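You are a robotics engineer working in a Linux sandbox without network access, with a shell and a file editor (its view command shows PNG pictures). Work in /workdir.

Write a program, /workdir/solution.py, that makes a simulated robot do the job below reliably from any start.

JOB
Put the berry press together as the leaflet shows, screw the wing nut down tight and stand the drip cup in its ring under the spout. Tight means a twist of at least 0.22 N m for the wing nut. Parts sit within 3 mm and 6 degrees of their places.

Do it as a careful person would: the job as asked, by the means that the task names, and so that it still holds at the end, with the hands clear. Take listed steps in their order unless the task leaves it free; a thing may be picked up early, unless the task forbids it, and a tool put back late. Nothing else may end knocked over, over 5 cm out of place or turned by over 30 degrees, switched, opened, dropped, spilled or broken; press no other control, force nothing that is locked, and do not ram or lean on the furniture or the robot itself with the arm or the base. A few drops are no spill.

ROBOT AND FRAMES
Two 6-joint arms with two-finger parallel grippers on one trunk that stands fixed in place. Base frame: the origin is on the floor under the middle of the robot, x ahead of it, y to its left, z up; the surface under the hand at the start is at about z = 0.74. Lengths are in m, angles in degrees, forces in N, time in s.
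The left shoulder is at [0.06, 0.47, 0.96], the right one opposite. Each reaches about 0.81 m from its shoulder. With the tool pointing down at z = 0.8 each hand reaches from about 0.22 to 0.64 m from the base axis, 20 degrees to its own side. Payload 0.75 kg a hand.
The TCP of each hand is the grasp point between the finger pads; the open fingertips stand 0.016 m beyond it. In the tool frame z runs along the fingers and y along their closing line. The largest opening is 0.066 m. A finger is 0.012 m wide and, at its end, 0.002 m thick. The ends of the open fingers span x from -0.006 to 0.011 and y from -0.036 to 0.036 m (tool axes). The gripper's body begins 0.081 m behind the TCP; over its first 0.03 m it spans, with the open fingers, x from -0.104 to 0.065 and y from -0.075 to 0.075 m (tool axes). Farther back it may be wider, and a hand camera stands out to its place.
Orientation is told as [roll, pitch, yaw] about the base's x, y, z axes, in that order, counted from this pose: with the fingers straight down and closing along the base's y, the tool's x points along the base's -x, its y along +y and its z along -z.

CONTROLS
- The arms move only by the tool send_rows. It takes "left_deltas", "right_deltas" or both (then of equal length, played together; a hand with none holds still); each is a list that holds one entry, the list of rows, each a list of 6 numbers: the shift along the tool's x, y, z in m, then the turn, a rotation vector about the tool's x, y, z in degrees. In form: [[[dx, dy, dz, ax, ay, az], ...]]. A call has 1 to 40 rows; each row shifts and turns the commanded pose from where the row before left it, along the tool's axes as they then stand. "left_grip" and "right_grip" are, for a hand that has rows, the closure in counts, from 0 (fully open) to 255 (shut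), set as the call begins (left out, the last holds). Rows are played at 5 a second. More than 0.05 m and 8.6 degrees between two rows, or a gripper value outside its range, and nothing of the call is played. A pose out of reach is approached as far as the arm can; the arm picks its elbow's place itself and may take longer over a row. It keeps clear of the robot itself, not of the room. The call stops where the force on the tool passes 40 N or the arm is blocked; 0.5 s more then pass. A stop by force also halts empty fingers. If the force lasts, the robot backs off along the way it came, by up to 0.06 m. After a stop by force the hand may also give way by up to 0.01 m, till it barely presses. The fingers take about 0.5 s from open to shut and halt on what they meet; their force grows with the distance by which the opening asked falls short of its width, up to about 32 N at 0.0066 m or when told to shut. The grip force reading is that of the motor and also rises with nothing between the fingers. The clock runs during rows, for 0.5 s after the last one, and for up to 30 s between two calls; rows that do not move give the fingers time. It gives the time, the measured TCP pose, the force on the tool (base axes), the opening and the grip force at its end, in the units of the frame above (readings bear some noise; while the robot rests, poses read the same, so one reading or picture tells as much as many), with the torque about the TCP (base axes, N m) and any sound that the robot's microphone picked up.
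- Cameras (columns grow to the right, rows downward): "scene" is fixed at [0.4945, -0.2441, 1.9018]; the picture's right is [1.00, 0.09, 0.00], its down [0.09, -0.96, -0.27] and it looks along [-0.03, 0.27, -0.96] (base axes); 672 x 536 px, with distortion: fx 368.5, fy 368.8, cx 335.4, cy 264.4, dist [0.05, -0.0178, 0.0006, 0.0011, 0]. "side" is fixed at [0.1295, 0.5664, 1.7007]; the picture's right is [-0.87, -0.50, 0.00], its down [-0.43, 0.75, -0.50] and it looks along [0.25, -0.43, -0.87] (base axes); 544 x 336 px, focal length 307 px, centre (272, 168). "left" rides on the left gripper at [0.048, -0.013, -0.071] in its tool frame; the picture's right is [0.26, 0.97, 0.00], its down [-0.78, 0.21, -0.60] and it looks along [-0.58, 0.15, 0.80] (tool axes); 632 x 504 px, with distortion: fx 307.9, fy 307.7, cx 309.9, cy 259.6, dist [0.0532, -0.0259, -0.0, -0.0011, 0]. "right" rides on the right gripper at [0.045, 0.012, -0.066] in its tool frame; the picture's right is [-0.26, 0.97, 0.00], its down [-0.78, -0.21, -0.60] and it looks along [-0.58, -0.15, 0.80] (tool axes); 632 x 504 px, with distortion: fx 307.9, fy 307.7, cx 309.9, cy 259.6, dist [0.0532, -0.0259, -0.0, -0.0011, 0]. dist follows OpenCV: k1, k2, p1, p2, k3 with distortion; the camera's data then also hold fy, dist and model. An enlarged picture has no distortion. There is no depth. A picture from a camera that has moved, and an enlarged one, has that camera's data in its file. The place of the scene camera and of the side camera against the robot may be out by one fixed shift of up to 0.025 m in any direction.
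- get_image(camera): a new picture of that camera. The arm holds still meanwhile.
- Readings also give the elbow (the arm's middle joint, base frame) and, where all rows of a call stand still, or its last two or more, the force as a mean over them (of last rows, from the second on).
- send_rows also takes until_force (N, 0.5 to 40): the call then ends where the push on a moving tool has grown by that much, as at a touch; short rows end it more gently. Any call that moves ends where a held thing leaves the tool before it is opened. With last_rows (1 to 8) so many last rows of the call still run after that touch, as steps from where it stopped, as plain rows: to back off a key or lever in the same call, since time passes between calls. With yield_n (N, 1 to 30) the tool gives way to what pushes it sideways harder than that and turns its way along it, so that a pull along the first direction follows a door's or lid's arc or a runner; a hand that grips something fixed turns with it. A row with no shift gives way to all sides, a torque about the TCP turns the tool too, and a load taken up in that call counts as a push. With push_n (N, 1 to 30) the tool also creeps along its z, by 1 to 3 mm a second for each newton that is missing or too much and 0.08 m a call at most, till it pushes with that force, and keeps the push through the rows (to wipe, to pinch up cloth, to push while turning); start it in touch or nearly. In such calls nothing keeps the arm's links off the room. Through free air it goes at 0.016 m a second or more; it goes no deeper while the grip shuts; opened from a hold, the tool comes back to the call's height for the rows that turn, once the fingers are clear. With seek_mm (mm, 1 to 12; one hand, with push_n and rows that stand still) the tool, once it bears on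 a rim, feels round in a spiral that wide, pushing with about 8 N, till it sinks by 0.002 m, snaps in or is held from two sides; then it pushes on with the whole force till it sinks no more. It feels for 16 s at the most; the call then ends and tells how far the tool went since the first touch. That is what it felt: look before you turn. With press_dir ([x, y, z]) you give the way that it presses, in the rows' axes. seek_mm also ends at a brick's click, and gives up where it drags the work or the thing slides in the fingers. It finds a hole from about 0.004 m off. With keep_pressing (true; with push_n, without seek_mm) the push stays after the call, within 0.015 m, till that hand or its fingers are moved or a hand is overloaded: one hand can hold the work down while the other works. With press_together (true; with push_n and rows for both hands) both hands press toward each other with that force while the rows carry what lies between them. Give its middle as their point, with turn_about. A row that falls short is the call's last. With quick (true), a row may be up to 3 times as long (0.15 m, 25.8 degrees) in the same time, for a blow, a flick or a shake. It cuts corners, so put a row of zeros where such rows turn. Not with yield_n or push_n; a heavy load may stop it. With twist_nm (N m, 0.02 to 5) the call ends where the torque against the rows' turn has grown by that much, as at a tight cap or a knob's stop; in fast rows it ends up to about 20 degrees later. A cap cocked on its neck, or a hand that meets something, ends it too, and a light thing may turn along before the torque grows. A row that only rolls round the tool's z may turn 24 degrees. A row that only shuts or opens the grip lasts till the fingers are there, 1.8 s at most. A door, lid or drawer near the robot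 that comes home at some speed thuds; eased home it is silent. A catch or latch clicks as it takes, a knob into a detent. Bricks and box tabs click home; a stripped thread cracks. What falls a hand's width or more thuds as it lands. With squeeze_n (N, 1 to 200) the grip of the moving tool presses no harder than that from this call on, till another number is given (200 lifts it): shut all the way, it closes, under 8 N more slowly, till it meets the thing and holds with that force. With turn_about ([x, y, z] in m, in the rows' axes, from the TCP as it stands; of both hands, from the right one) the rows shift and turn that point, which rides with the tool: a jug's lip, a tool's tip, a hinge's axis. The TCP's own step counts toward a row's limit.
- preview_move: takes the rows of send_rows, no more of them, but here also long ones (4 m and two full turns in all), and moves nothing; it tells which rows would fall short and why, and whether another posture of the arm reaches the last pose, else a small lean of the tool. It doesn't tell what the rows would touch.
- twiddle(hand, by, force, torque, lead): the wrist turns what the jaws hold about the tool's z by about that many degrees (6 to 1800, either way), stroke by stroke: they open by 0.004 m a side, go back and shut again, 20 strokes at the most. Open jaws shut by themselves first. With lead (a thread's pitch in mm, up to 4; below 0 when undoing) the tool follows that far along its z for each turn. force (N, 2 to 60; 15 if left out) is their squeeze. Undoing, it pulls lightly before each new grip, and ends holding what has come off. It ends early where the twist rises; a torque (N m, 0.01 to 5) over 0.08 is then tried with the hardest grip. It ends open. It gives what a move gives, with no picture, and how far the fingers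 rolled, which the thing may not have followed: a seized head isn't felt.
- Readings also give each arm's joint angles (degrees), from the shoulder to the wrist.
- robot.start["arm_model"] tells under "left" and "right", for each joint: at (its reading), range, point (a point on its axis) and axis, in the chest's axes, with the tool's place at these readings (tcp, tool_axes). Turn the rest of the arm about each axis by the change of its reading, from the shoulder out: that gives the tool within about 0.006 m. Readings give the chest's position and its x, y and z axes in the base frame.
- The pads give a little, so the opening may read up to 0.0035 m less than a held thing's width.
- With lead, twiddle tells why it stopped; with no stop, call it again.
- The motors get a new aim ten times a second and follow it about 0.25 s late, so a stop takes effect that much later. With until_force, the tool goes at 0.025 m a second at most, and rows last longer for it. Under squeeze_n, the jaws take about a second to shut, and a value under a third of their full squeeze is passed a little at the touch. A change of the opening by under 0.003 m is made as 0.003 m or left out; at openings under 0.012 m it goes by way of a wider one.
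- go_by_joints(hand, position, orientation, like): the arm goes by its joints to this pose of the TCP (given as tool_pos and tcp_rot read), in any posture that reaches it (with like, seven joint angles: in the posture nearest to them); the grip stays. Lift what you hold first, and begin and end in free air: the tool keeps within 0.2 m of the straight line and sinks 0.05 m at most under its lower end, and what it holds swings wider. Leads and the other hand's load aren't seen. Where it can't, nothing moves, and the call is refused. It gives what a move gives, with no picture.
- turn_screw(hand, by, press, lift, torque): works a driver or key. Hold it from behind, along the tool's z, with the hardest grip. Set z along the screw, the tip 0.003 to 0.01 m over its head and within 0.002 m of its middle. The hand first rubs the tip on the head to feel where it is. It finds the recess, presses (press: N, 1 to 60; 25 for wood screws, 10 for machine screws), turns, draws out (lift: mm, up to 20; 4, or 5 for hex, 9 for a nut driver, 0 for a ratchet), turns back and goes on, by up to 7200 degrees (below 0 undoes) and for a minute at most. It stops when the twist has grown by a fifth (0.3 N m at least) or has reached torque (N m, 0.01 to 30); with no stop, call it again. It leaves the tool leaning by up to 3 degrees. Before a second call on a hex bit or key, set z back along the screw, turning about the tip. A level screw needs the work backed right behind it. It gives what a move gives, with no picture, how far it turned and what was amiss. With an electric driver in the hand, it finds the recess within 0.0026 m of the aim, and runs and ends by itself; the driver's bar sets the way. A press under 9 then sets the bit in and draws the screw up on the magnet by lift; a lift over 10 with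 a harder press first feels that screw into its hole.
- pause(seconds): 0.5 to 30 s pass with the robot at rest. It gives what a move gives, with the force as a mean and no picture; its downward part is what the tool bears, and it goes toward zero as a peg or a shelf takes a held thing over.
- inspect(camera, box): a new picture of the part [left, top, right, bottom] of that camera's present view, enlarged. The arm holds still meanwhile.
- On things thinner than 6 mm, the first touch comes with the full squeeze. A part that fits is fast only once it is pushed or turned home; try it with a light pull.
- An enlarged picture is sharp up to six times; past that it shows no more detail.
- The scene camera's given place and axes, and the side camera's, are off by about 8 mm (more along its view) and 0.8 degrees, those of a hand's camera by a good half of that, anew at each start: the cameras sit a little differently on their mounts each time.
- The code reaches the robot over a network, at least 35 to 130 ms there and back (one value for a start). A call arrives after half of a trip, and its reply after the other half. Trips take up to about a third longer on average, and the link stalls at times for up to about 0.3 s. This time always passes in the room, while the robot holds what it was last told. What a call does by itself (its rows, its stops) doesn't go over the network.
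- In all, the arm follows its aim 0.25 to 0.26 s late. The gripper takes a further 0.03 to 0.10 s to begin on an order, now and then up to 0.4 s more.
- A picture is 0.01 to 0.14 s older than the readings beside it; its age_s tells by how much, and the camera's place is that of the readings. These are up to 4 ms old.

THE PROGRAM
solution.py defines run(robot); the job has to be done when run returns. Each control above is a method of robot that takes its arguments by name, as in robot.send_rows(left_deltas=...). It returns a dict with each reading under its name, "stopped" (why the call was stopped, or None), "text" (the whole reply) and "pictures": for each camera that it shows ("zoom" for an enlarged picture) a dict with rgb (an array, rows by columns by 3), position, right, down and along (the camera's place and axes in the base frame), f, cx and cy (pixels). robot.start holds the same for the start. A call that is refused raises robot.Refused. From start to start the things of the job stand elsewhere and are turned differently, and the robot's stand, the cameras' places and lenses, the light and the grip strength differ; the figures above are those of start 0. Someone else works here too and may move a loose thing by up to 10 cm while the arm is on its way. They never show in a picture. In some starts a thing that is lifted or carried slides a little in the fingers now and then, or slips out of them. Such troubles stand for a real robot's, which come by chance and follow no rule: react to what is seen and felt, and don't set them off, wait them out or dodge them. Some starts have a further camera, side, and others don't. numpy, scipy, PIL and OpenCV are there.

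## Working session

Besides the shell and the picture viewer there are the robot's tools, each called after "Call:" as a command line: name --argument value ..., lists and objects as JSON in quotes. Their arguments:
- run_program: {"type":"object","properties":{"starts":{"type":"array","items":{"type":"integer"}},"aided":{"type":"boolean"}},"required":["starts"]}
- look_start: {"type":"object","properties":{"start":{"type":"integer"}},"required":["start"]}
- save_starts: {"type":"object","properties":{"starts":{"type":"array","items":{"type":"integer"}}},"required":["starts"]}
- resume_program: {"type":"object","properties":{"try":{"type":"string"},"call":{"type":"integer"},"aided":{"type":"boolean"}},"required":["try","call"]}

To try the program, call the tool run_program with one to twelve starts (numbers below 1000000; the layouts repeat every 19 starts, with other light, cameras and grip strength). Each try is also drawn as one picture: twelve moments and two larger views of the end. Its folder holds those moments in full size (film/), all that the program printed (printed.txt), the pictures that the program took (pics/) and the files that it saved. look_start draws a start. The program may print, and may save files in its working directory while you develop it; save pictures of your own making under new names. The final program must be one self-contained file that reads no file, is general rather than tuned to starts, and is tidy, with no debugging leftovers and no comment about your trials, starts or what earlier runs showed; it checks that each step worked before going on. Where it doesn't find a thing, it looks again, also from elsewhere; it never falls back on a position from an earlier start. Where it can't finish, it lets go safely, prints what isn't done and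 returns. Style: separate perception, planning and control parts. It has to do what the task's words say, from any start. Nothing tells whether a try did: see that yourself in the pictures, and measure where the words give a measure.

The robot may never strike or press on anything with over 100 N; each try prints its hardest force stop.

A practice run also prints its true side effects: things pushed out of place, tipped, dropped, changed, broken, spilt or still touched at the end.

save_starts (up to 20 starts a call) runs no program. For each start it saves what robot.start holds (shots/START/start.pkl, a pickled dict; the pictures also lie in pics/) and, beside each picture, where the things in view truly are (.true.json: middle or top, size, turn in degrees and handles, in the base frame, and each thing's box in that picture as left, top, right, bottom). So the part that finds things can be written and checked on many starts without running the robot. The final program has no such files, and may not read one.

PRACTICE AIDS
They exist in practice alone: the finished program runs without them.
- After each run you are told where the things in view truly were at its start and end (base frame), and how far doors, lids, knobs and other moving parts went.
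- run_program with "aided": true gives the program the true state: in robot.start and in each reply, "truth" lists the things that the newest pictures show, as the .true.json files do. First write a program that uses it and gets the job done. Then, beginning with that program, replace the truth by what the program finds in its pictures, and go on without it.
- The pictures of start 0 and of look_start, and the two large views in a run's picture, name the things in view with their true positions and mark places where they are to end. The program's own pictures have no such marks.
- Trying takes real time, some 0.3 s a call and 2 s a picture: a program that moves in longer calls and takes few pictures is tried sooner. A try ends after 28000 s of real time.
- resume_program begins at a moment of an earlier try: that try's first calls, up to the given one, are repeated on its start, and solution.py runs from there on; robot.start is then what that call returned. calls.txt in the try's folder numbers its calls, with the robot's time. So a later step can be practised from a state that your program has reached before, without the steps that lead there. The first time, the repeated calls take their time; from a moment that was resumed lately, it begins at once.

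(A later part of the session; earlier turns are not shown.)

```bash
cd /workdir; cat src/42_planner.py
```

```text
# ======================================================================================
# Planning: grasps, reach and clearance
# ======================================================================================

TRUNK = Item(Shape({None: [box((-300, 175), (-620, 620), (500, 838))]}), np.eye(4))
APPROACH = 40 * MM
GAPS = np.array([11, 7.5, 4.5]) * MM
NEVER = np.inf
RELAY_COST = 1.5
HOOK_DEPTH = 5 * MM
HOISTED_Z = TABLE_Z + 0.35
STROKE = 40 * DEG


def posture_cost(kin, tools):
    """How awkward it is for an arm to take these poses; NEVER where it cannot."""
    q = kin.solve(tools)
    fold, roll, pitch = (q[..., 2] - kin.bend) / DEG, np.abs(q[..., 3]) / DEG, q[..., 4] / DEG
    able = (kin.margin(q) > 3.5 * DEG) & (fold > 18) & (fold < 138) & (roll < 125) & (pitch > 14)
    cost = (np.maximum(50 - fold, 0) / 28) ** 2 + (np.maximum(35 - pitch, 0) / 25) ** 2 + 0.3 * (roll / 90) ** 2
    return np.where(able, cost, NEVER)


def flips(kin, tools):
    """Whether a joint has to swing round between poses that lie close together."""
    return np.abs(np.diff(kin.solve(tools), axis=0)).max() > 60 * DEG


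def backed(tool, distance):
    return shifted(tool, -distance * tool[:3, 2])


def clearance(points, radii, items, floor=TABLE_Z, enough=40 * MM):
    """The least gap between the balls and the items or the table, for each row of balls."""
    gaps = np.minimum(points[..., 2] - radii - floor, enough)
    radii = np.broadcast_to(radii, gaps.shape)
    for item in items:
        near = np.linalg.norm(points - item.middle, axis=-1) < item.shape.radius + radii + enough
        if near.any():
            gaps[near] = np.minimum(gaps[near], item.distance(points[near]) - radii[near])
    return gaps.min(-1)


def hand_at(tools, opening):
    """The hand's balls at each of the poses."""
    middles, radii = hand_balls(round(min(opening, FULL_OPENING) / MM))
    return np.array([apply(T, middles) for T in tools]), radii


def arm_at(kin, tools, opening):
    """The balls of the hand and the forearm at each of the poses."""
    points, radii = hand_at(tools, opening)
    forearms = [np.linspace(*kin.chain(q)[1][2:4], 7)[1:-1] for q in kin.solve(np.array(tools))]
    return np.concatenate([points, forearms], axis=1), np.r_[radii, np.full(5, FOREARM_RADIUS)]


def crowding(kin, tools, opening, items):
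    """Cost of the arm's nearness to things at the poses. It may come close to what is under the fingertips."""
    points, radii = arm_at(kin, tools, opening)
    points = np.array([points, points + 4.5 * MM * Z]).reshape(2, -1, 3)
    touch, gap = clearance(points, np.tile(radii, len(tools)), items, enough=10 * MM)
    if touch < 0.4 * MM or gap < 1.2 * MM:
        return NEVER
    return (max(5 * MM - gap, 0) / (3 * MM)) ** 2 + (10 * MM - gap) / (16 * MM)


class Grasps:
    """Ways to hold a part: poses of the tool in the part's frame, widths and costs."""

    def __init__(self, rows):
        self.tools, self.widths, self.costs = map(np.array, zip(*rows))


@functools.lru_cache(maxsize=None)
def grasps_of(kind):
    """Each pinch of a kind of part, with the tool tilted about the line along which it closes."""
    rows, body = [], Item(kind.shape, np.eye(4))
    tilts = np.arange(-135, 136, 7.5) if kind is STAVE else np.arange(-60, 61, 5)
    for (point, closing, width, cost), tilt in itertools.product(kind.pinches, tilts * DEG):
        across = turn(Z * (closing or 0) * DEG) @ X
        ahead = turn(across * tilt) @ -Z
        R, pad = np.c_[np.cross(across, ahead), across, ahead], np.array(point) * MM
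        pad[2] = max(pad[2], (1.6 + 7 * math.cos(tilt) + 5 * abs(math.sin(tilt))) * MM)
        if kind is STAVE and closing and abs(tilt) > 25 * DEG:
            pad[0] = -3 * MM * np.sign(ahead[0])
        tool = frame(pad - R @ PAD, R)
        if clearance(*hand_at([tool], (width + 3) * MM), [body], -NEVER)[0] > 0:
            out_of_sight = apply(inverse(tool), body.middle)[0] < -40 * MM
            rows.append((tool, width * MM, cost + 1.5 * out_of_sight))
    return Grasps(rows)


@functools.lru_cache(maxsize=None)
def touches():
    """Poses of the tool in which the lowest corner of its shut fingertips, or of an open one, is at the origin."""
    rows = []
    for bearing, tilt, roll in itertools.product(range(0, 360, 12), range(22, 56, 4), range(0, 360, 30)):
        R = turn(Z * bearing * DEG) @ turn(Y * tilt * DEG) @ turn(Z * roll * DEG) @ TOOL_DOWN
        corner = FINGERTIP - np.sign(R[2].round(3)) * [4.8 * MM, 1.7 * MM, 0]
        rows += [(frame(-R @ (corner + side * FULL_OPENING / 2 * Y), R), abs(side) * FULL_OPENING, 0.0)
                 for side in (-1, 0, 1) if side * R[2, 1] < 0.01]
    return Grasps(rows)


class Hold:
    """One way for an arm to take a part at a site or leave it there, where the part has the given pose.

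    A skewed tool is turned about the vertical, so that its closing fingers swivel the part.
    Checking adds the fingers' opening, the direction in which the hand has room, and the steps of a lift or drag.
    """

    def __init__(self, hand, site, pose, grasp, width, skew):
        self.hand, self.site, self.pose, self.grasp, self.width, self.skew = hand, site, pose, grasp, width, skew
        self.opening, self.room, self.lift, self.cost = None, None, None, NEVER

    def tool(self, pose):
        return turned_about(pose @ self.grasp, apply(pose @ self.grasp, PAD), Z * self.skew)


class Holds:
    """All holds that are within reach at some sites, each of which offers some poses of the part.

    Reach, also along the displacements in way, is reckoned at once. check(hold) adds the cost of crowding on demand.
    """

    def __init__(self, kinematics, grasps, sites, poses, way, check, skews=(0.0,)):
        self.grasps, self.sites, self.poses = grasps, sites, np.concatenate(poses)
        self.check, self.checked = check, {}
        up = np.einsum("kj,gji->kgi", self.poses[:, 2, :3], grasps.tools[:, :3, :3])
        heights = self.poses[:, 2] @ grasps.tools[:, :, 3].T - TABLE_Z
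        k, g = np.nonzero((up[..., 2] < -math.cos(73 * DEG)) & ((up @ BULGES.T).min(-1) + heights > 17 * MM))
        leaning = (np.arccos(np.minimum(-up[k, g, 2], 1)) / (50 * DEG)) ** 2 * np.where(up[k, g, 0] < 0, 1.2, 0.7)
        columns = []
        for hand, skew in itertools.product(kinematics, skews):
            tools = self.poses[k] @ grasps.tools[g]
            pads = tools[:, :3] @ np.r_[PAD, 1]
            tools[:, :3, :3] = turn(Z * skew) @ tools[:, :3, :3]
            tools[:, :3, 3] = pads - tools[:, :3, :3] @ PAD
            costs = np.zeros(len(k))
            for step in (np.eye(4), *way):
                able = costs < NEVER
                costs[able] = np.maximum(costs[able], posture_cost(kinematics[hand], step @ tools[able]))
            costs += leaning + grasps.costs[g] / 2 + abs(skew) / (25 * DEG)
            columns.append(np.c_[costs, k, 2 * g + HANDS.index(hand), np.full(len(k), skew)][costs < NEVER])
        self.cost, pose, grip, self.skew = np.concatenate(columns).T.copy()
        self.pose, self.grip = pose.astype(int), grip.astype(int)
        self.site = np.repeat(np.arange(len(sites)), [len(offer) for offer in poses])[self.pose]

    def confirm(self, n):
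        """An entry as a hold, with its full cost."""
        if n not in self.checked:
            g, hand = divmod(self.grip[n], 2)
            hold = Hold(HANDS[hand], self.sites[self.site[n]], self.poses[self.pose[n]], self.grasps.tools[g],
                        self.grasps.widths[g], self.skew[n])
            self.cost[n] += self.check(hold)
            hold.cost, self.checked[n] = self.cost[n], hold
        return self.checked[n]

    def prefer(self, tool):
        """Makes the holds dearer the more their tool is turned from the given pose, if there is one."""
        if tool is not None:
            turned = self.poses[self.pose, :3, :3] @ self.grasps.tools[self.grip // 2, :3, :3]
            self.cost += 0.5 * np.minimum(np.linalg.norm(turned - tool[:3, :3], axis=(1, 2)), 1)

    def as_takes(self):
        return self, self.site, self.grip

    def as_puts(self):
        return self, self.grip, self.site


def cheapest_chain(layers, bound=NEVER):
    """A cheap chain of one hold from each layer, with its cost, or None if there is none below the bound.

    A layer has holds, and for each the numbers that link it to the layers before and after.
    """
    if not all(len(holds.cost) for holds, _, _ in layers):
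        return None, NEVER
    nodes, best = 1 + max(links.max() for _, *both in layers for links in both), (None, NEVER)
    for tries in itertools.count():
        totals, onward = [], np.zeros(nodes)
        for holds, before, after in reversed(layers):
            totals.insert(0, holds.cost + onward[after])
            onward = np.full(nodes, NEVER)
            np.minimum.at(onward, before, totals[0])
        if onward.min() >= min(bound, best[1] - 0.2 - 0.01 * tries):
            return best
        node, entries = onward.argmin(), []
        for (holds, before, after), total in zip(layers, totals):
            entries.append((holds, np.where(before == node, total, NEVER).argmin()))
            node = after[entries[-1][1]]
        if all(holds.confirm(n).cost < NEVER for holds, n in entries[:1] + entries[:0:-1]):
            chain = [holds.confirm(n) for holds, n in entries]
            if sum(hold.cost for hold in chain) < min(bound, best[1]):
                best = chain, sum(hold.cost for hold in chain)


class Planner:
    """Plans chains of holds: take, put on a free spot, take again, and so on, and put in place."""

    def __init__(self, world, kinematics):
        self.world, self.kinematics = world, kinematics

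    def stretched(self):
        """A planner that goes closer to the joints' limits."""
        return Planner(self.world, {hand: self.kinematics[hand].with_limits(-1.6 * DEG, 1.6 * DEG) for hand in HANDS})

    def obstacles(self, without=()):
        return self.world.items(without) + [TRUNK]

    def find_room(self, hold, tool, items, gaps):
        """Chooses how far the fingers open and which way the hand comes and goes; returns the cost."""
        kin, back, best = self.kinematics[hold.hand], -tool[:3, 2], NEVER
        directions = [(0, back)] + [(0.3, unit(back + Z)), (0.5, Z)] * bool(back[2] < 0.95)
        for k, gap in enumerate(gaps + 14 * MM * abs(math.sin(hold.skew))):
            opening = min(hold.width + 2 * gap, FULL_OPENING)
            there = crowding(kin, [tool], opening, items) if 0.35 * k < best else NEVER
            for extra, direction in directions:
                tools = [shifted(tool, APPROACH * share * direction) for share in (0, 0.3, 0.65, 1.2)]
                postures = posture_cost(kin, np.array(tools))
                extra += 0.35 * k + postures.max() - min(postures.min(), 100)
                if extra + there < best:
                    cost = extra + max(there, crowding(kin, tools[1:], opening, items))
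                    if cost < best:
                        best, hold.opening, hold.room = cost, opening, direction
        return best

    def find_lift(self, hold, tool, pose, items):
        """Chooses the steps by which the part is lifted clear; returns the cost."""
        kin, points = self.kinematics[hold.hand], apply(pose, hold.site.kind.points)
        touching = min(clearance(points, 0.0, items), 1 * MM) - 1 * MM
        outward = unit((points.mean(0) - self.world.press[:3, 3]) * [1, 1, 0])
        inward = unit((kin.shoulder - points.mean(0)) * [1, 1, 0])
        firsts = (12 * MM * Z, -25 * MM * tool[:3, 2], 30 * MM * outward + 6 * MM * Z, 20 * MM * inward + 8 * MM * Z)
        for k, first in enumerate(firsts):
            hold.lift = [first, first + 25 * MM * Z, first + 55 * MM * Z]
            tools = [shifted(tool, step) for step in hold.lift]
            if (posture_cost(kin, np.array(tools)).max() < NEVER
                    and clearance(points + np.array([first / 2] + hold.lift)[:, None], 0.0, items).min() > touching
                    and crowding(kin, tools, hold.width, items) < NEVER):
                return 0.4 * k
        return NEVER

    def takes(self, parts, hands=HANDS):
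        """The holds that pick up one of the parts where it is."""
        kind, levels = parts[0].kind, {part: self.world.misfit(part.kind, part.T) * Z for part in parts}

        def check(hold):
            pose, others = shifted(hold.pose, -levels[hold.site]), self.obstacles([hold.site])
            tool = hold.tool(pose)
            swivelled = tool @ inverse(hold.grasp)
            if hold.skew and (kind is STAVE and pose[2, 2] > 0.5 and hold.width > 20 * MM
                              or clearance(apply(swivelled, kind.points) + 3 * MM * Z, 0.0, others) < 1 * MM):
                return NEVER
            cost = self.find_room(hold, tool, others + [Item(kind.shape, pose)], GAPS)
            return cost + self.find_lift(hold, tool, swivelled, others) if cost < NEVER else NEVER

        skews = np.array([0, 13, -13, 26, -26, 39, -39] if kind in (STAVE, HOOP) else [0]) * DEG
        return Holds({hand: self.kinematics[hand] for hand in hands}, grasps_of(kind), parts,
                     [part.T @ kind.turns for part in parts], [], check, skews)

    def take_cost(self, part):
        return cheapest_chain([self.takes([part]).as_takes()])[1]

    def puts(self, goals, items, hands=HANDS, grasps=None):
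        """The holds that set a part down at one of the goals, which differ only in their seats.

        A stave that is held by the narrow edges of its tenon is too wobbly for its pocket.
        """
        kind, way = goals[0].kind, goals[0].way()

        def check(hold):
            kin, tool = self.kinematics[hold.hand], hold.tool(hold.pose)
            wobbly = kind is STAVE and hold.width > 20 * MM and apply(hold.grasp, PAD)[2] > SHOULDER
            if wobbly and hold.site.in_press or flips(kin, np.array(way) @ tool):
                return NEVER
            cost = self.find_room(hold, tool, items + [Item(kind.shape, hold.pose)], GAPS[1:])
            return max(cost, crowding(kin, np.array(way) @ tool, hold.width, items)) if cost < NEVER else NEVER

        return Holds({hand: self.kinematics[hand] for hand in hands}, grasps or grasps_of(kind), goals,
                     [goal.seat @ goal.turns for goal in goals], way, check)

    def hardest_first(self, goals):
        """Sorts the goals of one step so that those come first which their neighbours would hinder most."""
        def hardship(goal):
            neighbours = [Item(other.kind.shape, other.seat) for other in goals if other is not goal]
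            alone, among = (cheapest_chain([self.puts([goal], self.obstacles() + extra).as_puts()])[1]
                            for extra in ([], neighbours))
            return min(among, 6) + min(alone, 9)

        if len(goals) > 1:
            goals = sorted(goals, key=hardship, reverse=True)
            del goals[0].approach[0]
< truncated lines 294-323 >
            onward = [self.puts(spots, items).as_takes(), self.puts([goal], items).as_puts()]
            chain = cheapest_chain([down] + onward)[0] or cheapest_chain([down])[0]
        return chain[0] if chain else None

    def raised(self, arm, T):
        """The pose over a given one from which even a hanging hoop clears the press, or the highest in reach."""
        tools = np.array([shifted(T, rise * Z) for rise in np.linspace(0, max(HOISTED_Z - T[2, 3], 0), 12)])
        return tools[np.cumprod(posture_cost(arm.kin, tools[1:]) < NEVER).sum()]

    def way_back(self, arm):
        """Poses of the tool that lay the held part down where it was, and the level direction away from its far end.

        As the part may hang down, they lead from above onto an arc round that end.
        """
        tool, middle = arm.take.tool(arm.held.T), apply(arm.held_pose, arm.held.shape.middle)
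        span = 2.1 * (arm.held.middle - apply(tool, PAD)) * [1, 1, 0]
        steepest = np.clip(110 * DEG - angle_between(middle - apply(arm.pose, PAD), -Z), 0, 90 * DEG)
        arc = [shifted(tool, (1 - math.cos(angle)) * span + (0.9 * np.linalg.norm(span) * math.sin(angle) + 3 * MM) * Z)
               for angle in np.linspace(steepest, 0, 14)]
        arc = [T for T in arc[:-1] if arm.kin.margin(arm.kin.solve(shifted(T, 50 * MM * Z))) > 0] + arc[-1:]
        return [shifted(arc[0], 50 * MM * Z)] + arc, -unit(span)

    def drag_ends(self, part):
        """Shifts along which a part can slide to where it is easier to take, with their costs, cheapest first."""
        start, others, ends = part.T, self.obstacles([part]), []
        points = apply(start, part.kind.points)
        points[:, 2] = np.maximum(points[:, 2], points[:, 2].min() + 4.5 * MM)
        least = min(clearance(points, 0.0, others), 4 * MM) - 1 * MM
        for direction in circle(1, 0, 16):
            for length in np.arange(20, 141, 20) * MM:
                passed = points + direction * (length - np.array([[[0]], [[10 * MM]]]))
                if clearance(passed, 0.0, others).min() < least or not self.world.on_table(
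                        (part.middle + direction * (length + 20 * MM))[None])[0]:
                    break
                if round(length / MM) in (40, 80, 120):
                    part.T = shifted(start, direction * length)
                    ends.append((self.take_cost(part) + length / (80 * MM), direction * length))
                    part.T = start
        return sorted((end for end in ends if end[0] < NEVER), key=lambda end: end[0])

    def drag(self, parts, hands=HANDS, near=None):
        """A chain of one hold with which a fingertip hooks one of the parts and drags it into reach, or None."""
        reacher = self.stretched()
        for part in parts:
            others, hooks = self.obstacles([part]), apply(part.T, part.kind.hooks)
            ends = self.drag_ends(part) if len(hooks) and self.take_cost(part) > 3 else []

            def check(hold):
                kin, tool = reacher.kinematics[hold.hand], hold.tool(hold.pose)
                cost = reacher.find_room(hold, shifted(tool, 3 * MM * Z), others + [part], np.zeros(1))
                for end_cost, shift in ends if cost < NEVER else ():
                    hold.lift, tools = [shift], [shifted(tool, shift * share) for share in (0, 0.25, 0.5, 0.75, 1)]
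                    if (angle_between(shift, (hold.pose[:3, 3] - part.middle) * [1, 1, 0]) < 75 * DEG
                            and posture_cost(kin, frame(-HOOK_DEPTH * Z) @ np.array(tools)).max() < NEVER):
                        extra = crowding(kin, tools + [shifted(tools[-1], APPROACH * Z)], hold.width, others)
                        if extra < NEVER:
                            return max(cost, extra) + end_cost - ends[0][0]
                return NEVER

            if ends:
                holds = Holds({hand: reacher.kinematics[hand] for hand in hands}, touches(), [part],
                              [np.array([frame(point) for point in hooks])], [frame(-HOOK_DEPTH * Z)], check)
                holds.prefer(near)
                chain = cheapest_chain([holds.as_takes()])[0]
                if chain:
                    return chain
        return None

    def shadowed(self, goals):
        """The loose parts that no hand could take once the goals for the kinds before theirs are met."""
        world, found = copy.copy(self.world), []
        world.parts = [part for part in self.world.parts if part.placed]
        for kind, group in itertools.groupby(goals, lambda goal: goal.kind):
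            found += [part for part in self.world.loose(kind)
                      if kind is not STAVE and Planner(world, self.kinematics).take_cost(part) > 6]
            world.parts += [Item(kind.shape, goal.seat, kind) for goal in group]
        return found

    def in_the_way(self, parts, goal):
        """Loose parts near the given ones or their goal, nearest first."""
        points = np.array([part.middle for part in parts] + [goal.seat[:3, 3]])
        gaps = {other: other.distance(points).min() for other in self.world.parts
                if not other.placed and other not in parts}
        return sorted((other for other in gaps if gaps[other] < 0.14), key=gaps.get), points

    def free_spots(self, kind, items, lying, away=()):
        """Goals for setting a part down for a while: upright, and for a stave also lying if asked."""
        postures = [upright((0, 0, 0), yaw * DEG) for yaw in (np.arange(0, 180, 22.5) if kind.fold else [0])]
        spots = [shifted(T, place) for place in self.free_places(kind.radius, items, away) for T in postures]
        if lying and kind is STAVE:
            on_face = frame((-kind.height / 2, 0, 7 * MM), turn(Y * 90 * DEG))
            on_edge = frame((0, kind.height / 2, 16 * MM), turn(X * 90 * DEG))
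            spots += [upright(place, yaw * DEG) @ T for place in self.free_places(42 * MM, items, away)
                      for yaw in range(0, 360, 30) for T in (on_face, on_edge)]
        return [free_spot(kind, seat) for seat in spots]

    def free_places(self, radius, items, away):
        """Level places with room round them, well spread over the known part of the table."""
        grid = self.world.level_places(radius + 6 * MM)
        reaches = np.array([np.linalg.norm((grid - kin.shoulder)[:, :2], axis=1) for kin in self.kinematics.values()])
        grid = grid[(reaches.min(0) > 0.22) & (reaches.min(0) < 0.64)]
        for point in away:
            grid = grid[np.linalg.norm(grid[:, :2] - point[:2], axis=1) > 0.16]
        column = np.vstack([circle(radius, z) for z in np.arange(30, 110, 19) * MM] + [30 * MM * Z])
        loose = [item for item in items if item.kind]
        room = np.minimum(clearance(grid[:, None] + column, 0.0, items, 0, 28 * MM),
                          clearance(grid[:, None] + 5 * MM * Z, radius, loose, -NEVER, 28 * MM))
        far = np.max([np.linalg.norm(grid - kin.shoulder, axis=1) for kin in self.kinematics.values()], axis=0)
        places = []
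        for k in np.argsort(0.1 * far - room):
            if room[k] > 14 * MM and all(np.linalg.norm(grid[k] - other) > 0.035 + 0.2 * max(far[k] - 0.72, 0)
                                         for other in places):
                places.append(grid[k])
        return places

    def crank(self, foot):
        """The most upright way for a hand to crank the nut."""
        choices = []
        for hand, tilt, azimuth, roll in itertools.product(HANDS, range(0, 55, 5), (-15, 0, 15), (0, 180)):
            kin = self.kinematics[hand]
            facing = math.atan2(*(foot - kin.shoulder)[1::-1]) + azimuth * DEG
            crank = Crank(hand, turn(Z * facing) @ turn(-Y * tilt * DEG) @ turn(Z * roll * DEG) @ TOOL_DOWN)
            tools = np.array([crank.tool(foot + Z * up * MM, angle * DEG)
                              for up in (-14, 40) for angle in range(0, 360, 30)])
            cost = posture_cost(kin, tools).max() + ((tilt + 9 * (roll > 0)) / 40) ** 2 + abs(azimuth) / 100
            choices.append((cost, crank))
        cost, crank = min(choices, key=lambda pair: pair[0])
        if cost == NEVER:
            raise Trouble("no hand can reach round the wing nut")
        return crank

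    def wring(self, nut):
        """A hold on the hub of the nut on the spindle, from which the hand can turn it on by a stroke.

        Fingers just behind the wings are best, as they cannot slip far round the hub.
        """
        way = np.array([turned_about(np.eye(4), nut.middle, -share * STROKE * Z) for share in (0, 0.5, 1)])

        def check(hold):
            kin, tool = self.kinematics[hold.hand], hold.tool(hold.pose)
            if hold.width < 20 * MM or flips(kin, way @ tool):
                return NEVER
            behind = math.atan2(hold.grasp[1, 1], hold.grasp[0, 1]) % math.pi
            return (max(self.find_room(hold, tool, self.obstacles(), GAPS),
                        crowding(kin, way @ tool, hold.width, self.obstacles([nut]))) + behind / (40 * DEG))

        holds = Holds(self.kinematics, grasps_of(NUT), [nut], [nut.T @ NUT.turns], way[1:], check)
        chain = cheapest_chain([holds.as_takes()])[0]
        if chain is None:
            raise Trouble("no hand can grip the wing nut on the spindle")
        return chain[0]

    def stand_off(self, arm, take):
        """Joint angles for a pose well back from a take, with the part in view and a clear way to it."""
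        tool, items, choices = take.tool(take.pose), self.obstacles(), []
        near, righting = shifted(tool, APPROACH * take.room), turn_vector(turn_between(tool[:3, 2], -Z))
        for share, back, up in itertools.product((0, 0.3, 0.55), (100, 75, 130, 50), (10, 40, 70)):
            T = shifted(backed(turned_about(tool, apply(tool, PAD), share * righting), back * MM), up * MM * Z)
            way, sight = between(near, T, 20 * MM), apply(inverse(T @ arm.camera), take.site.middle)
            if (posture_cost(self.kinematics[arm.name], np.array(way)).max() < NEVER and arm.straight([near] + way)
                    and angle_between(sight, Z) < 31 * DEG):
                gaps = clearance(*hand_at(way, take.opening), items, enough=25 * MM)
                cost = share + abs(back + up - 115) / 100 + (25 - gaps[-1] / MM) / 10 + max(5 - gaps.min() / MM, 0) / 2
                choices.append((cost, T))
        return arm.kin.solve(min(choices, key=lambda pair: pair[0], default=(0, near))[1])

    def line_gap(self, arm, T, opening):
        """The least gap that a hand keeps on the straight way to a pose, past its first millimetres."""
        way = between(arm.aimed_pose, T, 10 * MM)
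        if not arm.straight([arm.aimed_pose] + way):
            return -NEVER
        return clearance(*hand_at(way, opening), self.obstacles([arm.held]), enough=20 * MM).min()

    def way_out(self, arm):
        """A pose a little way off, to which a hand can withdraw from among things; None if there is no need or way."""
        T = arm.aimed_pose
        if self.line_gap(arm, T, arm.opening) >= 20 * MM:
            return None
        ends = [shifted(T, 45 * MM * unit(Z * up - T[:3, 2] * (1 - up))) for up in (0, 0.5, 1)]
        gaps = [self.line_gap(arm, end, arm.opening) for end in ends]
        return ends[np.argmax(gaps)] if max(gaps) > -NEVER else None

    def route(self, arm, target):
        """Joint vectors that take an arm to the target's, high over the table and clear of everything.

        A held part is given room to swivel in the fingers.
        """
        start, items = arm.aimed_q, self.obstacles([arm.held])
        middles, radii = hand_balls(round(arm.opening / MM))
        if arm.held is not None:
            carried = apply(inverse(arm.grasp), arm.held.kind.points[::2])
            droop = 2 * MM + 0.25 * np.linalg.norm(carried - PAD, axis=1)
            middles, radii = np.vstack([middles, carried]), np.r_[radii, droop]
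        radii = np.r_[radii, np.full(3, 45 * MM)]

        def slack(path):
            count = np.ceil(np.abs(np.diff(path, axis=0)).max(1) / (3 * DEG)).astype(int) + 1
            chains = [arm.kin.chain(q) for a, b, n in zip(path, path[1:], count) for q in np.linspace(a, b, n)]
            points = np.array([np.vstack([apply(T, middles), np.linspace(joints[2], joints[3], 4)[1:]])
                               for T, joints, _ in chains])
            gaps = clearance(points, radii, items, TABLE_Z + 75 * MM, 30 * MM)
            way = np.r_[0, np.cumsum(np.linalg.norm(np.diff(points[:, 0], axis=0), axis=1))]
            needed = np.minimum(gaps[0] + 0.2 * way, gaps[-1] + 0.2 * (way[-1] - way)) - 2 * MM
            return (gaps - np.minimum(needed, 25 * MM)).min()

        lifts = [np.array([0, up, fold, 0, 0, 0]) * DEG
                 for up, fold in ((0, 0), (-9, 0), (-20, 10), (-22, 0), (-42, 22))]
        paths = [np.array([start, start + a, target + b, target]) for a in lifts for b in lifts]
        paths = sorted((path for path in paths if arm.kin.margin(path[1:3]).min() > 0 and path[1:3, 2].max() < 152 * DEG
                        and arm.kin.outreach(path[1:3]).min() > 0.09),
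                       key=lambda path: np.abs(np.diff(path[:, :3], axis=0)).max(1).sum())
        rated = []
        for path in paths:
            rated.append((slack(path), path))
            if rated[-1][0] >= 0:
                break
        worst, path = max(rated, key=lambda pair: pair[0], default=(-NEVER, None))
        if worst < -12 * MM:
            raise Trouble(f"there is no clear way for the {arm.name} arm")
        return path[1:]

    def vantages(self, arm, point, distance, margin):
        """Poses of the tool, with their costs, from which its camera looks at a point."""
        cameras = []
        for slope, azimuth, roll in itertools.product((12, 28, 44), range(0, 360, 30), range(0, 360, 30)):
            R = turn(Z * azimuth * DEG) @ turn(Y * slope * DEG) @ turn(Z * roll * DEG) @ TOOL_DOWN
            cameras.append(frame(point - distance * R[:, 2], R @ turn(-X * 14 * DEG)))
        tools = np.array(cameras) @ inverse(arm.camera)
        costs, items = posture_cost(arm.kin, tools), self.obstacles()
        for k in np.flatnonzero(costs < NEVER):
            if clearance(*hand_at(tools[k:k + 1], arm.opening), items, TABLE_Z + 50 * MM, margin)[0] < margin:
                costs[k] = NEVER
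        return tools[costs < NEVER], costs[costs < NEVER]

    def new_vantage(self, arm, point, distance, visited):
        """Joint angles for a look at a point, as unlike the visited ones as can be."""
        tools, costs = self.vantages(arm, point, distance, 50 * MM)
        if not len(tools):
            raise Trouble(f"the {arm.name} hand cannot get a view")
        joints = arm.kin.solve(tools)
        novelty = [np.linalg.norm(np.minimum(np.abs(joints - q), 60 * DEG), axis=1) for q in visited]
        return joints[np.argmin(costs - (1.5 * np.min(novelty, axis=0) if visited else -np.abs(joints[:, 5])))]
```

```bash
cd /workdir; cat src/20_models.py src/40_goals.py
```

```text
# ======================================================================================
# Models of the press, its parts and the gripper (sizes in mm, as the cameras see them)
# ======================================================================================

# The press frame lies on the table under the spindle, with x toward the spout.
POCKET_RADIUS, POCKET_TOP, DISH_FLOOR = 55 * MM, 88.3 * MM, 74 * MM
SPINDLE_TOP, RING_X, RING_FLOOR = 206.4 * MM, 132.8 * MM, 19.5 * MM
THREAD_START, STACK_TOP, PITCH = 198 * MM, 186 * MM, 2 * MM  # the way of the nut
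SHOULDER = 60 * MM  # the height on a stave at which the hoop rests


def press_shape():
    red = [tube(85.5, 89.6, 79.3, 93)] + [box((88, 111.3), ys, (72.1, 85.8)) for ys in ((11.2, 13.8), (-13.8, -11.2))]
    for k in range(8):
        red += [box(xs, ys, (73, 88.3), k * math.pi / 4)
                for xs, ys in (((44.65, 47.75), (-19.3, 19.3)), ((62.25, 65.35), (-19.3, 19.3)),
                               ((47.75, 62.25), (16.2, 19.3)), ((47.75, 62.25), (-19.3, -16.2)))]
    steel = [tube(0, 7.9, 119, 204), tube(0, 6.5, 202, 206.4), tube(28.1, 31.6, 17.8, 22.8, 132.8)]
    hidden = [tube(0, 85.5, 70, 74), tube(0, 8, 74, 120), box((80, 111), (-11, 11), (71, 73))]

    def keep(p):
        at_spout = (p[:, 0] > 80) & (p[:, 0] < 91) & (np.abs(p[:, 1]) < 16)
        return ~at_spout & (np.abs(p[:, 2] - 119) > 1) & (np.abs(p[:, 2] - 204) > 0.1)

    return Shape({"red": red, "steel": steel, "wood": [box((-104.1, 178.8), (-104, 104), (0, 17.8))], None: hidden},
                 4 * MM, keep)


PRESS = press_shape()
PRESS_BULK = Shape({None: [box((-104, 179), (-104, 104), (0, 18)), tube(0, 66, 18, 70), tube(0, 89, 68, 74),
                           tube(85, 90, 70, 93), tube(44.5, 68, 70, 88), box((85, 112), (-14, 14), (70, 86)),
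                           tube(0, 8, 70, 206), tube(28, 31.6, 18, 23, 132.8)]})
PRESS_BODY = Shape({None: PRESS_BULK.solids[1:-1]})
RACK = Shape({"tray": [box((-127.5, 127.5), (-160.7, 160.7), (0, 8))]
              + [box((-75.3, 75.3), (y - 4, y + 4), (8, 18)) for y in (43.7, 113.5)]
              + [box((x - 20.6, x + 20.6), (y - 11.8, y + 11.8), (8, 20))
                 for x in (-93.4, -31.1, 31.1, 93.4) for y in (-55.7, -125.9)]}, 6 * MM)
TRAY = Shape({"tray": [box((-124.7, 124.7), (-160.9, 160.9), (0, 8))], None: [tube(0, 13, 8, 16, 87, 5)]}, 6 * MM)
LEAFLET = Shape({"paper": [Block(np.array([(x, y + back, z) for x in (-210, 210) for y, z in ((0, 1), (150, 261))
                                           for back in (0, 4)]) * MM)],
                 None: [box((-210, 210), (4, 190), (0, 3))]}, 8 * MM, lambda p: p[:, 2] < 130)


def stave_shape():
    def block(*levels):
        return Block(np.array([(x * a, y * b, z) for a, b, z in levels for x in (-1, 1) for y in (-1, 1)]) * MM)
    return Shape({"wood": [block((6, 15, 0), (7, 16, 1.1), (7, 16, 60)),
                           block((3.05, 16, 59), (3.05, 16, 75), (1.05, 14, 78))]}, 2 * MM)


def barred(colour, ring, xs, half_width, zs):
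    """A ring with two opposite bars along x."""
    bars = [box(np.multiply(xs, side), (-half_width, half_width), zs) for side in (-1, 1)]
    return Shape({colour: [ring] + bars}, 2.5 * MM)


def circle(radius, z, count=12):
    angles = np.linspace(0, 2 * math.pi, count, endpoint=False)
    return np.c_[radius * np.cos(angles), radius * np.sin(angles), np.full(count, z)]


class Kind:
    """A sort of part. Its frame lies in the middle of its foot, with z up as it is built in.

    pinches lists where the finger pads may take it: (point in mm, closing direction in
    degrees or None for any, width in mm, extra cost). bore is the radius in mm of the hole at its
    top, by which it can be dragged. fold is its symmetry about z, 0 if round. leans are the ways
    in which it may lie.
    """

    def __init__(self, name, count, fold, shape, pinches, bore=0.0, leans=()):
        self.name, self.count, self.fold, self.shape, self.pinches = name, count, fold, shape, pinches
        self.turns = np.array([upright((0, 0, 0), yaw * DEG) for yaw in range(0, 360, 180 if fold else 15)])
        self.postures = [[turn(Z * yaw * DEG) for yaw in (range(0, 180, 12) if fold else [0])]]
        self.postures += [[turn(Z * yaw * DEG) @ turn(lean * DEG) for yaw in range(0, 360, 12)] for lean in leans]
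        self.height = shape.corners[:, 2].max()
        self.hooks = circle((bore - 5) * MM, self.height, 12 if bore else 0)
        self.radius = np.hypot(*shape.corners[:, :2].T).max()
        self.colour = shape.colours[0]
        self.points = np.vstack([shape.corners] + [solid.edges(9 * MM)[:, :3] for solid in shape.solids])


SIEVE = Kind("sieve disc", 1, 0, Shape({"steel": [tube(0, 42, 2.9, 3), tube(8.4, 13, 2.95, 22)]}, 2.5 * MM),
             [((0, 0, 15), None, 26, 0)], 8.4)
STAVE = Kind("stave", 8, 2, stave_shape(),
             [((0, 0, 52), 0, 14, 0), ((0, 0, 36), 0, 14, 0.3), ((0, 0, 72), 0, 6, 0.6), ((0, 0, 12), 0, 14, 1.5),
              ((0, 0, 50), 90, 32, 1.0), ((0, 0, 32), 90, 32, 1.3), ((0, 0, 12), 90, 32, 1.8),
              ((0, 0, 68), 90, 32, 2.0)],
             leans=(90 * Y, 70 * Y, 50 * Y, 90 * X, 68 * X))
HOOP = Kind("hoop", 1, 2, barred("steel", tube(60.8, 64.5, 0, 13.6), (63, 87.7), 5.8, (1, 12.8)),
            [((x, 0, 8), 90, 12, 0) for x in (77, -77)]
            + [(turn(Z * yaw * DEG) @ (62.6, 0, 8), yaw, 3.7, 2.0) for yaw in (45, 90, 135, 225, 270, 315)])
LUGS = Shape({"steel": HOOP.shape.solids[1:]}, 2.5 * MM, lambda p: np.abs(p[:, 0]) > 66)
PLATE = Kind("press plate", 1, 0, Shape({"wood": [tube(0, 44, 0, 14), tube(8.5, 17, 13, 60)]}, 2.5 * MM),
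             [((0, 0, 50), None, 34, 0)], 8.5)
SPACER = Kind("spacer block", 2, 0, Shape({"brown": [tube(9, 25, 0, 11)]}, 2 * MM), [((0, 0, 8.5), None, 50, 0)], 9)
WASHER = Kind("thrust washer", 1, 0, Shape({"brass": [tube(8.8, 18, 0, 8)]}, 2 * MM), [((0, 0, 7), None, 36, 0)], 8.8)
NUT = Kind("wing nut", 1, 2, barred("black", tube(8.4, 16, 0, 24), (14, 45), 5.1, (7.7, 22.5)),
           [((0, 0, 15), 90 + askew, 32, (askew / 50) ** 2) for askew in (0, 15, -15, 30, -30, 42, -42)]
           + [((x, 0, 15), 90, 10.2, 1.0) for x in (33, -33)], 8.4)
CUP = Kind("drip cup", 1, 0, Shape({"pale": [tube(23.8, 27, 1.8, 33.5), tube(0, 25, 0, 3)]}, 2.5 * MM),
           [((0, 0, 24), None, 54, 0), ((25.4, 0, 29), 0, 3.2, 5.0)])
KINDS = (PLATE, SIEVE, CUP, SPACER, WASHER, NUT, HOOP, STAVE)  # those that are easiest to tell come first

# The gripper, in the tool frame. PAD is the middle of the patch that holds a part.
PAD, FINGERTIP = np.array([3.5, 0, 9]) * MM, np.array([3.6, 0, 16]) * MM
FULL_OPENING, FOREARM_RADIUS = 66 * MM, 38 * MM
BULGES = np.array([(53, 0, -82), (-104, 0, -116), (0, 66, -88), (0, -66, -88)]) * MM


def finger_blocks(opening, side):
    """The wedge at the end of a finger and the thick part behind it."""
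    def block(*levels):
        return Block(np.array([(x, side * (opening / MM / 2 + y), z) for xs, ys, z in levels
                               for x in xs for y in ys]) * MM)
    knee = ((-19.9, 18.9), (5.1, 24.5), -36)
    return (block(((-1.2, 8.5), (0, 1.7), 16), knee),
            block(knee, ((-27, 29), (6, 26.5), -44), ((-27, 29), (7, 26.5), -74)))


@functools.lru_cache(maxsize=64)
def fingers(opening_mm):
    """Both fingers at an opening, for finding them in a picture and for what they hide."""
    wedges, stems = zip(*(finger_blocks(opening_mm * MM, side) for side in (-1, 1)))
    return Shape({"black": list(wedges), None: list(stems)}, 1.5 * MM, lambda p: p[:, 2] > -22)


@functools.lru_cache(maxsize=256)
def hand_balls(opening_mm):
    """Balls that stand for the whole hand in clearance checks: middles and radii."""
    def lattice(xs, ys, zs, radius):
        return [(*point, radius) for point in itertools.product(xs, ys, zs)]

    balls = []
    for z in (16, 12, 7, 1, -6, -14, -23, -33, -44, -56, -68):
        x0, x1, y0, y1 = (np.interp(-z, (-16, 36, 46, 74), values) for values in
                          ((-1.2, -19.9, -27, -27), (8.5, 18.9, 28, 28), (0, 5.1, 6, 7), (1.7, 24.5, 26, 26)))
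        radius = (16 - z) * 0.05
        ys = np.linspace(y0 + radius / 2, y1 - radius / 2, 2 if z > -10 else 3) + opening_mm / 2
        balls += lattice(np.linspace(x0 + radius / 2, x1 - radius / 2, 3 if z > -10 else 5), [*ys, *-ys], [z], radius)
    balls += lattice((-11, 11), np.linspace(-66, 66, 10), (-88,), 18)
    balls += lattice((-22, 22), (-12, 12), (-100, -122), 20)
    balls += lattice((34, 53), (-12, 12), (-82,), 17)
    balls += lattice((-58, -78, -98), (-12, 12), (-122,), 26)
    balls += lattice((0,), (0,), (-150, -175, -200), 42)
    balls = np.array(balls) * MM
    return balls[:, :3], balls[:, 3]
# ======================================================================================
# Planning: where the parts go
# ======================================================================================

class Goal:
    """A place for a part: its seat, and the height over the seat at which it first meets a rim.

    approach leads from free air to just over that rim, in mm along the seat's x and above the rim.
    Free spots, where a part is left only for a while, have no name.
    """

    def __init__(self, name, kind, seat, entry=0.0, approach=((0, 22), (0, 19), (0, 11))):
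        self.name, self.kind, self.seat, self.entry = name, kind, seat, entry
        self.approach = [out * MM * seat[:3, 0] + (entry + up * MM) * Z for out, up in approach]
        self.in_press, self.part, self.doubtful = name is not None, None, False
        self.turns = WASHER.turns if kind is NUT and self.in_press else kind.turns

    def way(self):
        """The displacements from its seat that the part goes through."""
        return [frame(shift) for shift in (self.approach[0] + 8 * MM * Z, *self.approach, Z * self.entry / 2)]


class Crank:
    """The circle on which the shut fingertips push a wing of the nut round, with the tool's axes kept as they are.

    Slanted fingers meet the wing behind their tips, at the contact, and go higher where they lean over the hub.
    """

    RADIUS, LEVEL = 35 * MM, 12 * MM

    def __init__(self, hand, axes):
        self.hand, self.axes, self.slant = hand, axes, axes[:, 2] * [1, 1, 0]
        self.contact = FINGERTIP - (11 * self.slant + 4.8 * np.linalg.norm(self.slant) * Z) @ axes * MM

    def point(self, foot, angle):
        """The place of the contact at an angle round the nut, whose foot is at the given point."""
        outward = np.array([math.cos(angle), math.sin(angle), 0])
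        return foot + self.RADIUS * outward + (self.LEVEL + 4.5 * MM * self.slant @ outward) * Z

    def tool(self, foot, angle):
        return frame(self.point(foot, angle) - self.axes @ self.contact, self.axes)


def free_spot(kind, seat):
    return Goal(None, kind, seat, approach=((0, 42), (0, 22), (0, 14)))


def leaflet_goals(press):
    """The steps of the leaflet, in order. The goals within one step may be met in any order."""
    def on_spindle(name, kind, height):
        return Goal(name, kind, press @ upright((0, 0, height)), SPINDLE_TOP - height)

    pockets = [press @ upright((0, 0, 0), k * math.pi / 4) @ upright((POCKET_RADIUS, 0, DISH_FLOOR)) for k in range(8)]
    hub = DISH_FLOOR + SIEVE.height
    stack = hub + PLATE.height + SPACER.height * np.arange(3)
    return [[on_spindle("sieve disc", SIEVE, DISH_FLOOR)],
            [Goal(f"stave {k + 1}", STAVE, seat, POCKET_TOP - DISH_FLOOR, ((10, 22), (0, 19), (0, 11)))
             for k, seat in enumerate(pockets)],
            [Goal("hoop", HOOP, press @ upright((0, 0, DISH_FLOOR + SHOULDER)), STAVE.height - SHOULDER,
                  ((0, 69), (0, 19), (0, 11)))],
            [on_spindle("press plate", PLATE, hub)],
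            [on_spindle("lower spacer block", SPACER, stack[0])],
            [on_spindle("upper spacer block", SPACER, stack[1])],
            [on_spindle("thrust washer", WASHER, stack[2])],
            [on_spindle("wing nut", NUT, THREAD_START)],
            [Goal("drip cup", CUP, press @ upright((RING_X, 0, RING_FLOOR)), 5 * MM, ((22, 25), (22, 7), (0, 7)))]]
```

```bash
cd /workdir; sed -n 290,326p src/42_planner.py; cat src/50_arm.py
```

```text
        if len(goals) > 1:
            goals = sorted(goals, key=hardship, reverse=True)
            del goals[0].approach[0]
        return goals

    def plan(self, goal, parts, hands=HANDS, near=None, away=()):
        """The cheapest chain of holds that brings one of the parts to the goal, or None.

        First holds that are turned like the tool's pose near are preferred. If points are given
        in away, the part first goes to a free spot far from them.
        """
        items = self.obstacles(parts if len(parts) == 1 else ())
        takes, puts = self.takes(parts, hands), self.puts([goal], items)
        takes.prefer(near)
        best, cost = (None, NEVER) if len(away) else cheapest_chain([takes.as_takes(), puts.as_puts()])
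        if cost < 4 or None in (cheapest_chain([takes.as_takes()])[0], cheapest_chain([puts.as_puts()])[0]):
            return best
        spots = self.free_spots(goal.kind, items, any(part.T[2, 2] < 0.9 for part in parts), away)
        spots = self.puts(spots, items) if spots else None
        for relays in (1, 2) if spots else ():
            layers = [takes.as_takes()] + [spots.as_puts(), spots.as_takes()] * relays + [puts.as_puts()]
            chain, total = cheapest_chain(layers, cost - relays * (RELAY_COST + 0.5))
            if chain:
                best, cost = chain, total + relays * RELAY_COST
        return best

    def plan_held(self, arm, goal, direct):
        """The hold with which an arm can leave the part as it has it, at the goal or else on a free spot; or None."""
        items, grasp = self.obstacles([arm.held]), Grasps([(arm.grasp, arm.take.width, 0)])
        chain = cheapest_chain([self.puts([goal], items, [arm.name], grasp).as_puts()])[0] if direct else None
        spots = [] if chain else self.free_spots(goal.kind, items, True)
        if spots:
            down = self.puts(spots, items, [arm.name], grasp).as_puts()
            onward = [self.puts(spots, items).as_takes(), self.puts([goal], items).as_puts()]
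            chain = cheapest_chain([down] + onward)[0] or cheapest_chain([down])[0]
        return chain[0] if chain else None
# ======================================================================================
# Control: moving one arm
# ======================================================================================

class Arm:
    """Moves one arm along paths of true joint angles.

    The joints are soft and stick, so each motor is aimed a little ahead of its joint:
    by half its dead band toward where it is going, and by a learnt sag.
    """

    HALF_BAND = np.array([0.08, 0.75, 0.40, 0.25, 0.18, 0.22]) * DEG

    def __init__(self, robot, name):
        self.robot, self.name = robot, name
        self.kin = Kinematics(robot.start["arm_model"][name], robot.start["chest position"])
        self.calibration, self.limits = None, (self.kin.low + 1.7 * DEG, self.kin.high - 1.7 * DEG)
        self._note(robot.start)
        self.command, self.aim = self.read_pose, self.kin.solve(self.read_pose)
        self.camera = inverse(self.read_pose) @ camera_frame(robot.start["pictures"][name])
        self.sag, self.side, self.adrift = np.zeros(6), np.zeros(6), False
        self.held, self.take, self.grasp = None, None, None

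    def _note(self, reply):
        self.read_pose = tool_frame(reply[self.name + "_tool_pos"], reply[self.name + "_tcp_rot"])
        self.opening, self.force = reply[self.name + "_width"], np.array(reply[self.name + "_contact_force"])
        self.torque = np.array(reply[self.name + "_wrist_torque"])
        self.joint_readings = list(reply[self.name + "_joint angles"])

    @property
    def offsets(self):
        return np.zeros(6) if self.calibration is None else self.calibration.offsets[self.name]

    @property
    def q(self):
        fine = self.kin.solve(self.read_pose)
        return (self.kin.joints(self.joint_readings) if np.isnan(fine).any() else fine) + self.offsets

    @property
    def pose(self):
        return self.kin.forward(self.q)

    @property
    def aimed_q(self):
        return self.aim + self.offsets

    @property
    def aimed_pose(self):
        return self.kin.forward(self.aimed_q)

    @property
    def held_pose(self):
        return self.pose @ inverse(self.grasp)

    def _send(self, commands, rest, **options):
        rows = []
        for T in commands:
            step, self.command = inverse(self.command) @ T, T
            rows.append([*step[:3, 3].tolist(), *(turn_vector(step[:3, :3]) / DEG).tolist()])
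        rows += [[0.0] * 6] * rest
        for first in range(0, len(rows), 40):
            try:
                reply = self.robot.send_rows(**{self.name + "_deltas": [rows[first:first + 40]]}, **options)
            except self.robot.Refused as refusal:
                self._resync()
                raise Trouble(f"the {self.name} arm refused a move: {refusal}") from refusal
            self._note(reply)
            if reply["stopped"] or "out of reach" in reply["text"]:
                log("STOP", reply["text"][:400])  #D
                self._resync()
                raise Trouble(f"the {self.name} arm stopped: {reply['stopped'] or 'out of reach'}")

    def _resync(self):
        """Takes up the command from where the arm is, after it has not done what was sent."""
        self.command, self.aim = self.read_pose, self.q - self.offsets
        self.sag, self.side, self.adrift = np.zeros(6), np.zeros(6), True

    def anchor(self):
        """Makes the command exactly known again after a stop, by an absolute move on the spot in free air."""
        if self.adrift:
            angles = Rotation.from_matrix(self.command[:3, :3] @ TOOL_DOWN).as_euler("xyz", degrees=True)
            before = self.read_pose  #D
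            with contextlib.suppress(self.robot.Refused):
                self._note(self.robot.go_by_joints(hand=self.name, position=self.command[:3, 3].tolist(),
                                                   orientation=angles.tolist(), like=self.joint_readings))
                self.adrift = False
            log("anchor", rs(step_between(before, self.read_pose)), rs(step_between(self.command, self.read_pose)))  #D

    def follow(self, path, stride=30 * MM, free=True, rest=3):
        """Goes through a list of joint vectors, at most a stride for each row.

        In free air, unless folded up, the arm learns its sag from where it ends, and on a long way also shortly before.
        """
        path = np.asarray(path) - self.offsets
        if np.isnan(path).any():
            raise Trouble(f"the {self.name} arm cannot reach")
        rows = self._paced(self.aim, path, stride)
        if free and len(rows) * stride > 0.2:
            self._play(rows[:-3], free, rest)
            rows = self._paced(self.aim, rows[-3:], stride)
        self._play(rows, free, rest)

    def _play(self, rows, free, rest):
        commands, anchor = [], self.q - self.offsets if free else self.aim
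        for q in rows:
            going = np.abs(q - anchor) > 0.12 * DEG
            self.side, anchor = np.where(going, np.sign(q - anchor), self.side), np.where(going, q, anchor)
            commands.append(self.kin.forward(np.clip(q + self.sag + self.side * self.HALF_BAND, *self.limits)))
        self.aim = rows[-1]
        self._send(self._within_limits(commands), rest)
        if free:
            miss = self.aimed_q - self.q
            if np.linalg.norm(self.miss(self.aimed_pose, PAD)) > 14 * MM: log("  miss", self.name, r1(self.miss(self.aimed_pose, PAD)), r1(miss, 1 / DEG), r1(self.sag, 1 / DEG), r1(self.q, 1 / DEG, 0))  #D
            if np.linalg.norm(self.miss(self.aimed_pose, PAD)) > 55 * MM:
                self._resync()
                raise Trouble(f"the {self.name} arm did not get there")
            if self.kin.outreach(self.aim) > 0.18:
                self.sag = np.clip(self.sag + 0.7 * miss, -3.5 * DEG, 3.5 * DEG)

    def _paced(self, start, path, stride):
        """Joint vectors, one for each row, that start and end gently."""
        fine = [start]
        for q in path:
            count = int(np.abs(q - fine[-1]).max() / (3 * DEG)) + 1
            fine += list(np.linspace(fine[-1], q, count + 1)[1:])
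        fine = np.array(fine)
        places = np.array([self.kin.forward(q)[:3, 3] for q in fine])
        lengths = np.maximum(np.linalg.norm(np.diff(places, axis=0), axis=1),
                             np.abs(np.diff(fine, axis=0)).max(1) * 0.2) + 1e-9
        marks = np.r_[0, np.cumsum(lengths)]
        speeds = np.ones(math.ceil(marks[-1] / stride) + (marks[-1] > stride))
        speeds[[0, -1]] = 0.5
        wanted = np.cumsum(speeds) / speeds.sum() * marks[-1]
        return np.stack([np.interp(wanted, marks, joint) for joint in fine.T], 1)

    def _within_limits(self, commands):
        """Splits the steps that are longer than a row may be."""
        result = []
        for T in commands:
            last = result[-1] if result else self.command
            step = step_between(last, T)
            count = int(max(np.linalg.norm(step[:3]) / (48 * MM), np.linalg.norm(step[3:]) / (8.4 * DEG))) + 1
            result += [moved(last, step * (k + 1) / count) for k in range(count)]
        return result

    def straight(self, poses):
        """Whether the joints can follow a dense row of poses."""
        path = self.kin.solve(np.array(poses))
        return np.all(np.abs(np.diff(path, axis=0)) < 30 * DEG) and self.kin.margin(path[1:]).min() > -2 * DEG

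    def through(self, poses, stride=12 * MM, free=True, rest=3):
        """Goes on straight lines through the poses."""
        fine = [self.aimed_pose]
        for T in poses:
            fine += between(fine[-1], T, 8 * MM)
        if not self.straight(fine):
            raise Trouble(f"the {self.name} arm cannot reach")
        self.follow(self.kin.solve(np.array(fine[1:])), stride, free, rest)

    def miss(self, T, point):
        """How far a point that rides with the tool is from where it would be at pose T."""
        return apply(self.pose, point) - apply(T, point)

    def friction(self):
        """Feels in free air what the joints add to the force reading: its mean, and its swing with the direction."""
        start, forces = self.aimed_pose, []
        outward = unit((start[:3, 3] - self.kin.shoulder) * [1, 1, 0])
        for distance in (-12, 3, 9, -5, -11):
            self.through([shifted(start, distance * MM * outward)], free=False)
            forces.append(self.force)
        log("friction", r1(forces, 1))  #D
        return np.mean(forces[1:], axis=0), (np.sum(forces[3:], axis=0) - np.sum(forces[1:3], axis=0)) / 4

    def twist(self):
        """The torque about the vertical that the tool meets, reckoned half from all joints and half from the last."""
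        axis = self.pose[:3, 2]
        return (self.torque[2] + self.torque @ axis / axis[2]) / 2

    def is_caught(self):
        """Whether something holds the hand well off its aim."""
        return np.linalg.norm(self.miss(self.aimed_pose, PAD)) > 8 * MM and np.linalg.norm(self.force) > 15

    def has_part(self):
        return self.held is not None and self.opening > max(self.take.width - 5 * MM, 0.5 * MM)

    def holding_at(self, seat, height=0.0):
        """The tool's pose that holds the part at a height over a seat."""
        return shifted(seat, height * Z) @ self.grasp

    def height_over(self, seat):
        return self.held_pose[2, 3] - seat[2, 3]

    def lower(self, seat, bottom, stride=4 * MM):
        """Lowers the held part step by step toward a height over a seat, till something bears it.

        Returns the height reached. The lightly held cup may slide in the fingers rather than stall the hand.
        """
        aimed, unloaded = (self.aimed_pose @ inverse(self.grasp) - seat)[2, 3], self.force[2]
        for height in np.linspace(aimed, bottom, max(1, math.ceil((aimed - bottom) / stride)) + 1)[1:]:
            before = self.height_over(seat)
            self.through([self.holding_at(seat, height)], stride / 2, free=False)
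            lag, load = self.height_over(seat) - height, self.force[2] - unloaded
            stalled = before - self.height_over(seat) < 0.3 * stride
            sliding = self.held.kind is CUP and lag > 3.5 * MM and load > 7.5
            log("   lower", r1([height, lag]), round(load, 1))  #D
            if lag > 11 * MM or sliding or stalled and (lag > 6 * MM or lag > 2.5 * MM and load > 6):
                break
        return self.height_over(seat)

    def set_opening(self, opening):
        counts = int(np.clip(round(255 * (1 - opening / FULL_OPENING)), 0, 255))
        self._send([], 3, **{self.name + "_grip": counts})

    def close(self, kind, width):
        """Shuts the fingers on a part, the last millimetres gently. The thin cup is held lightly."""
        self.set_opening(width + 4 * MM)
        self._send([], 7, squeeze_n=12 if kind is CUP else 200, **{self.name + "_grip": 255})

    def release(self, hold):
        """Opens the fingers and withdraws them the way that a hold has room for."""
        self.held = None
        self.set_opening(hold.opening)
        self.through([shifted(self.aimed_pose, APPROACH * hold.room)], free=False)
```

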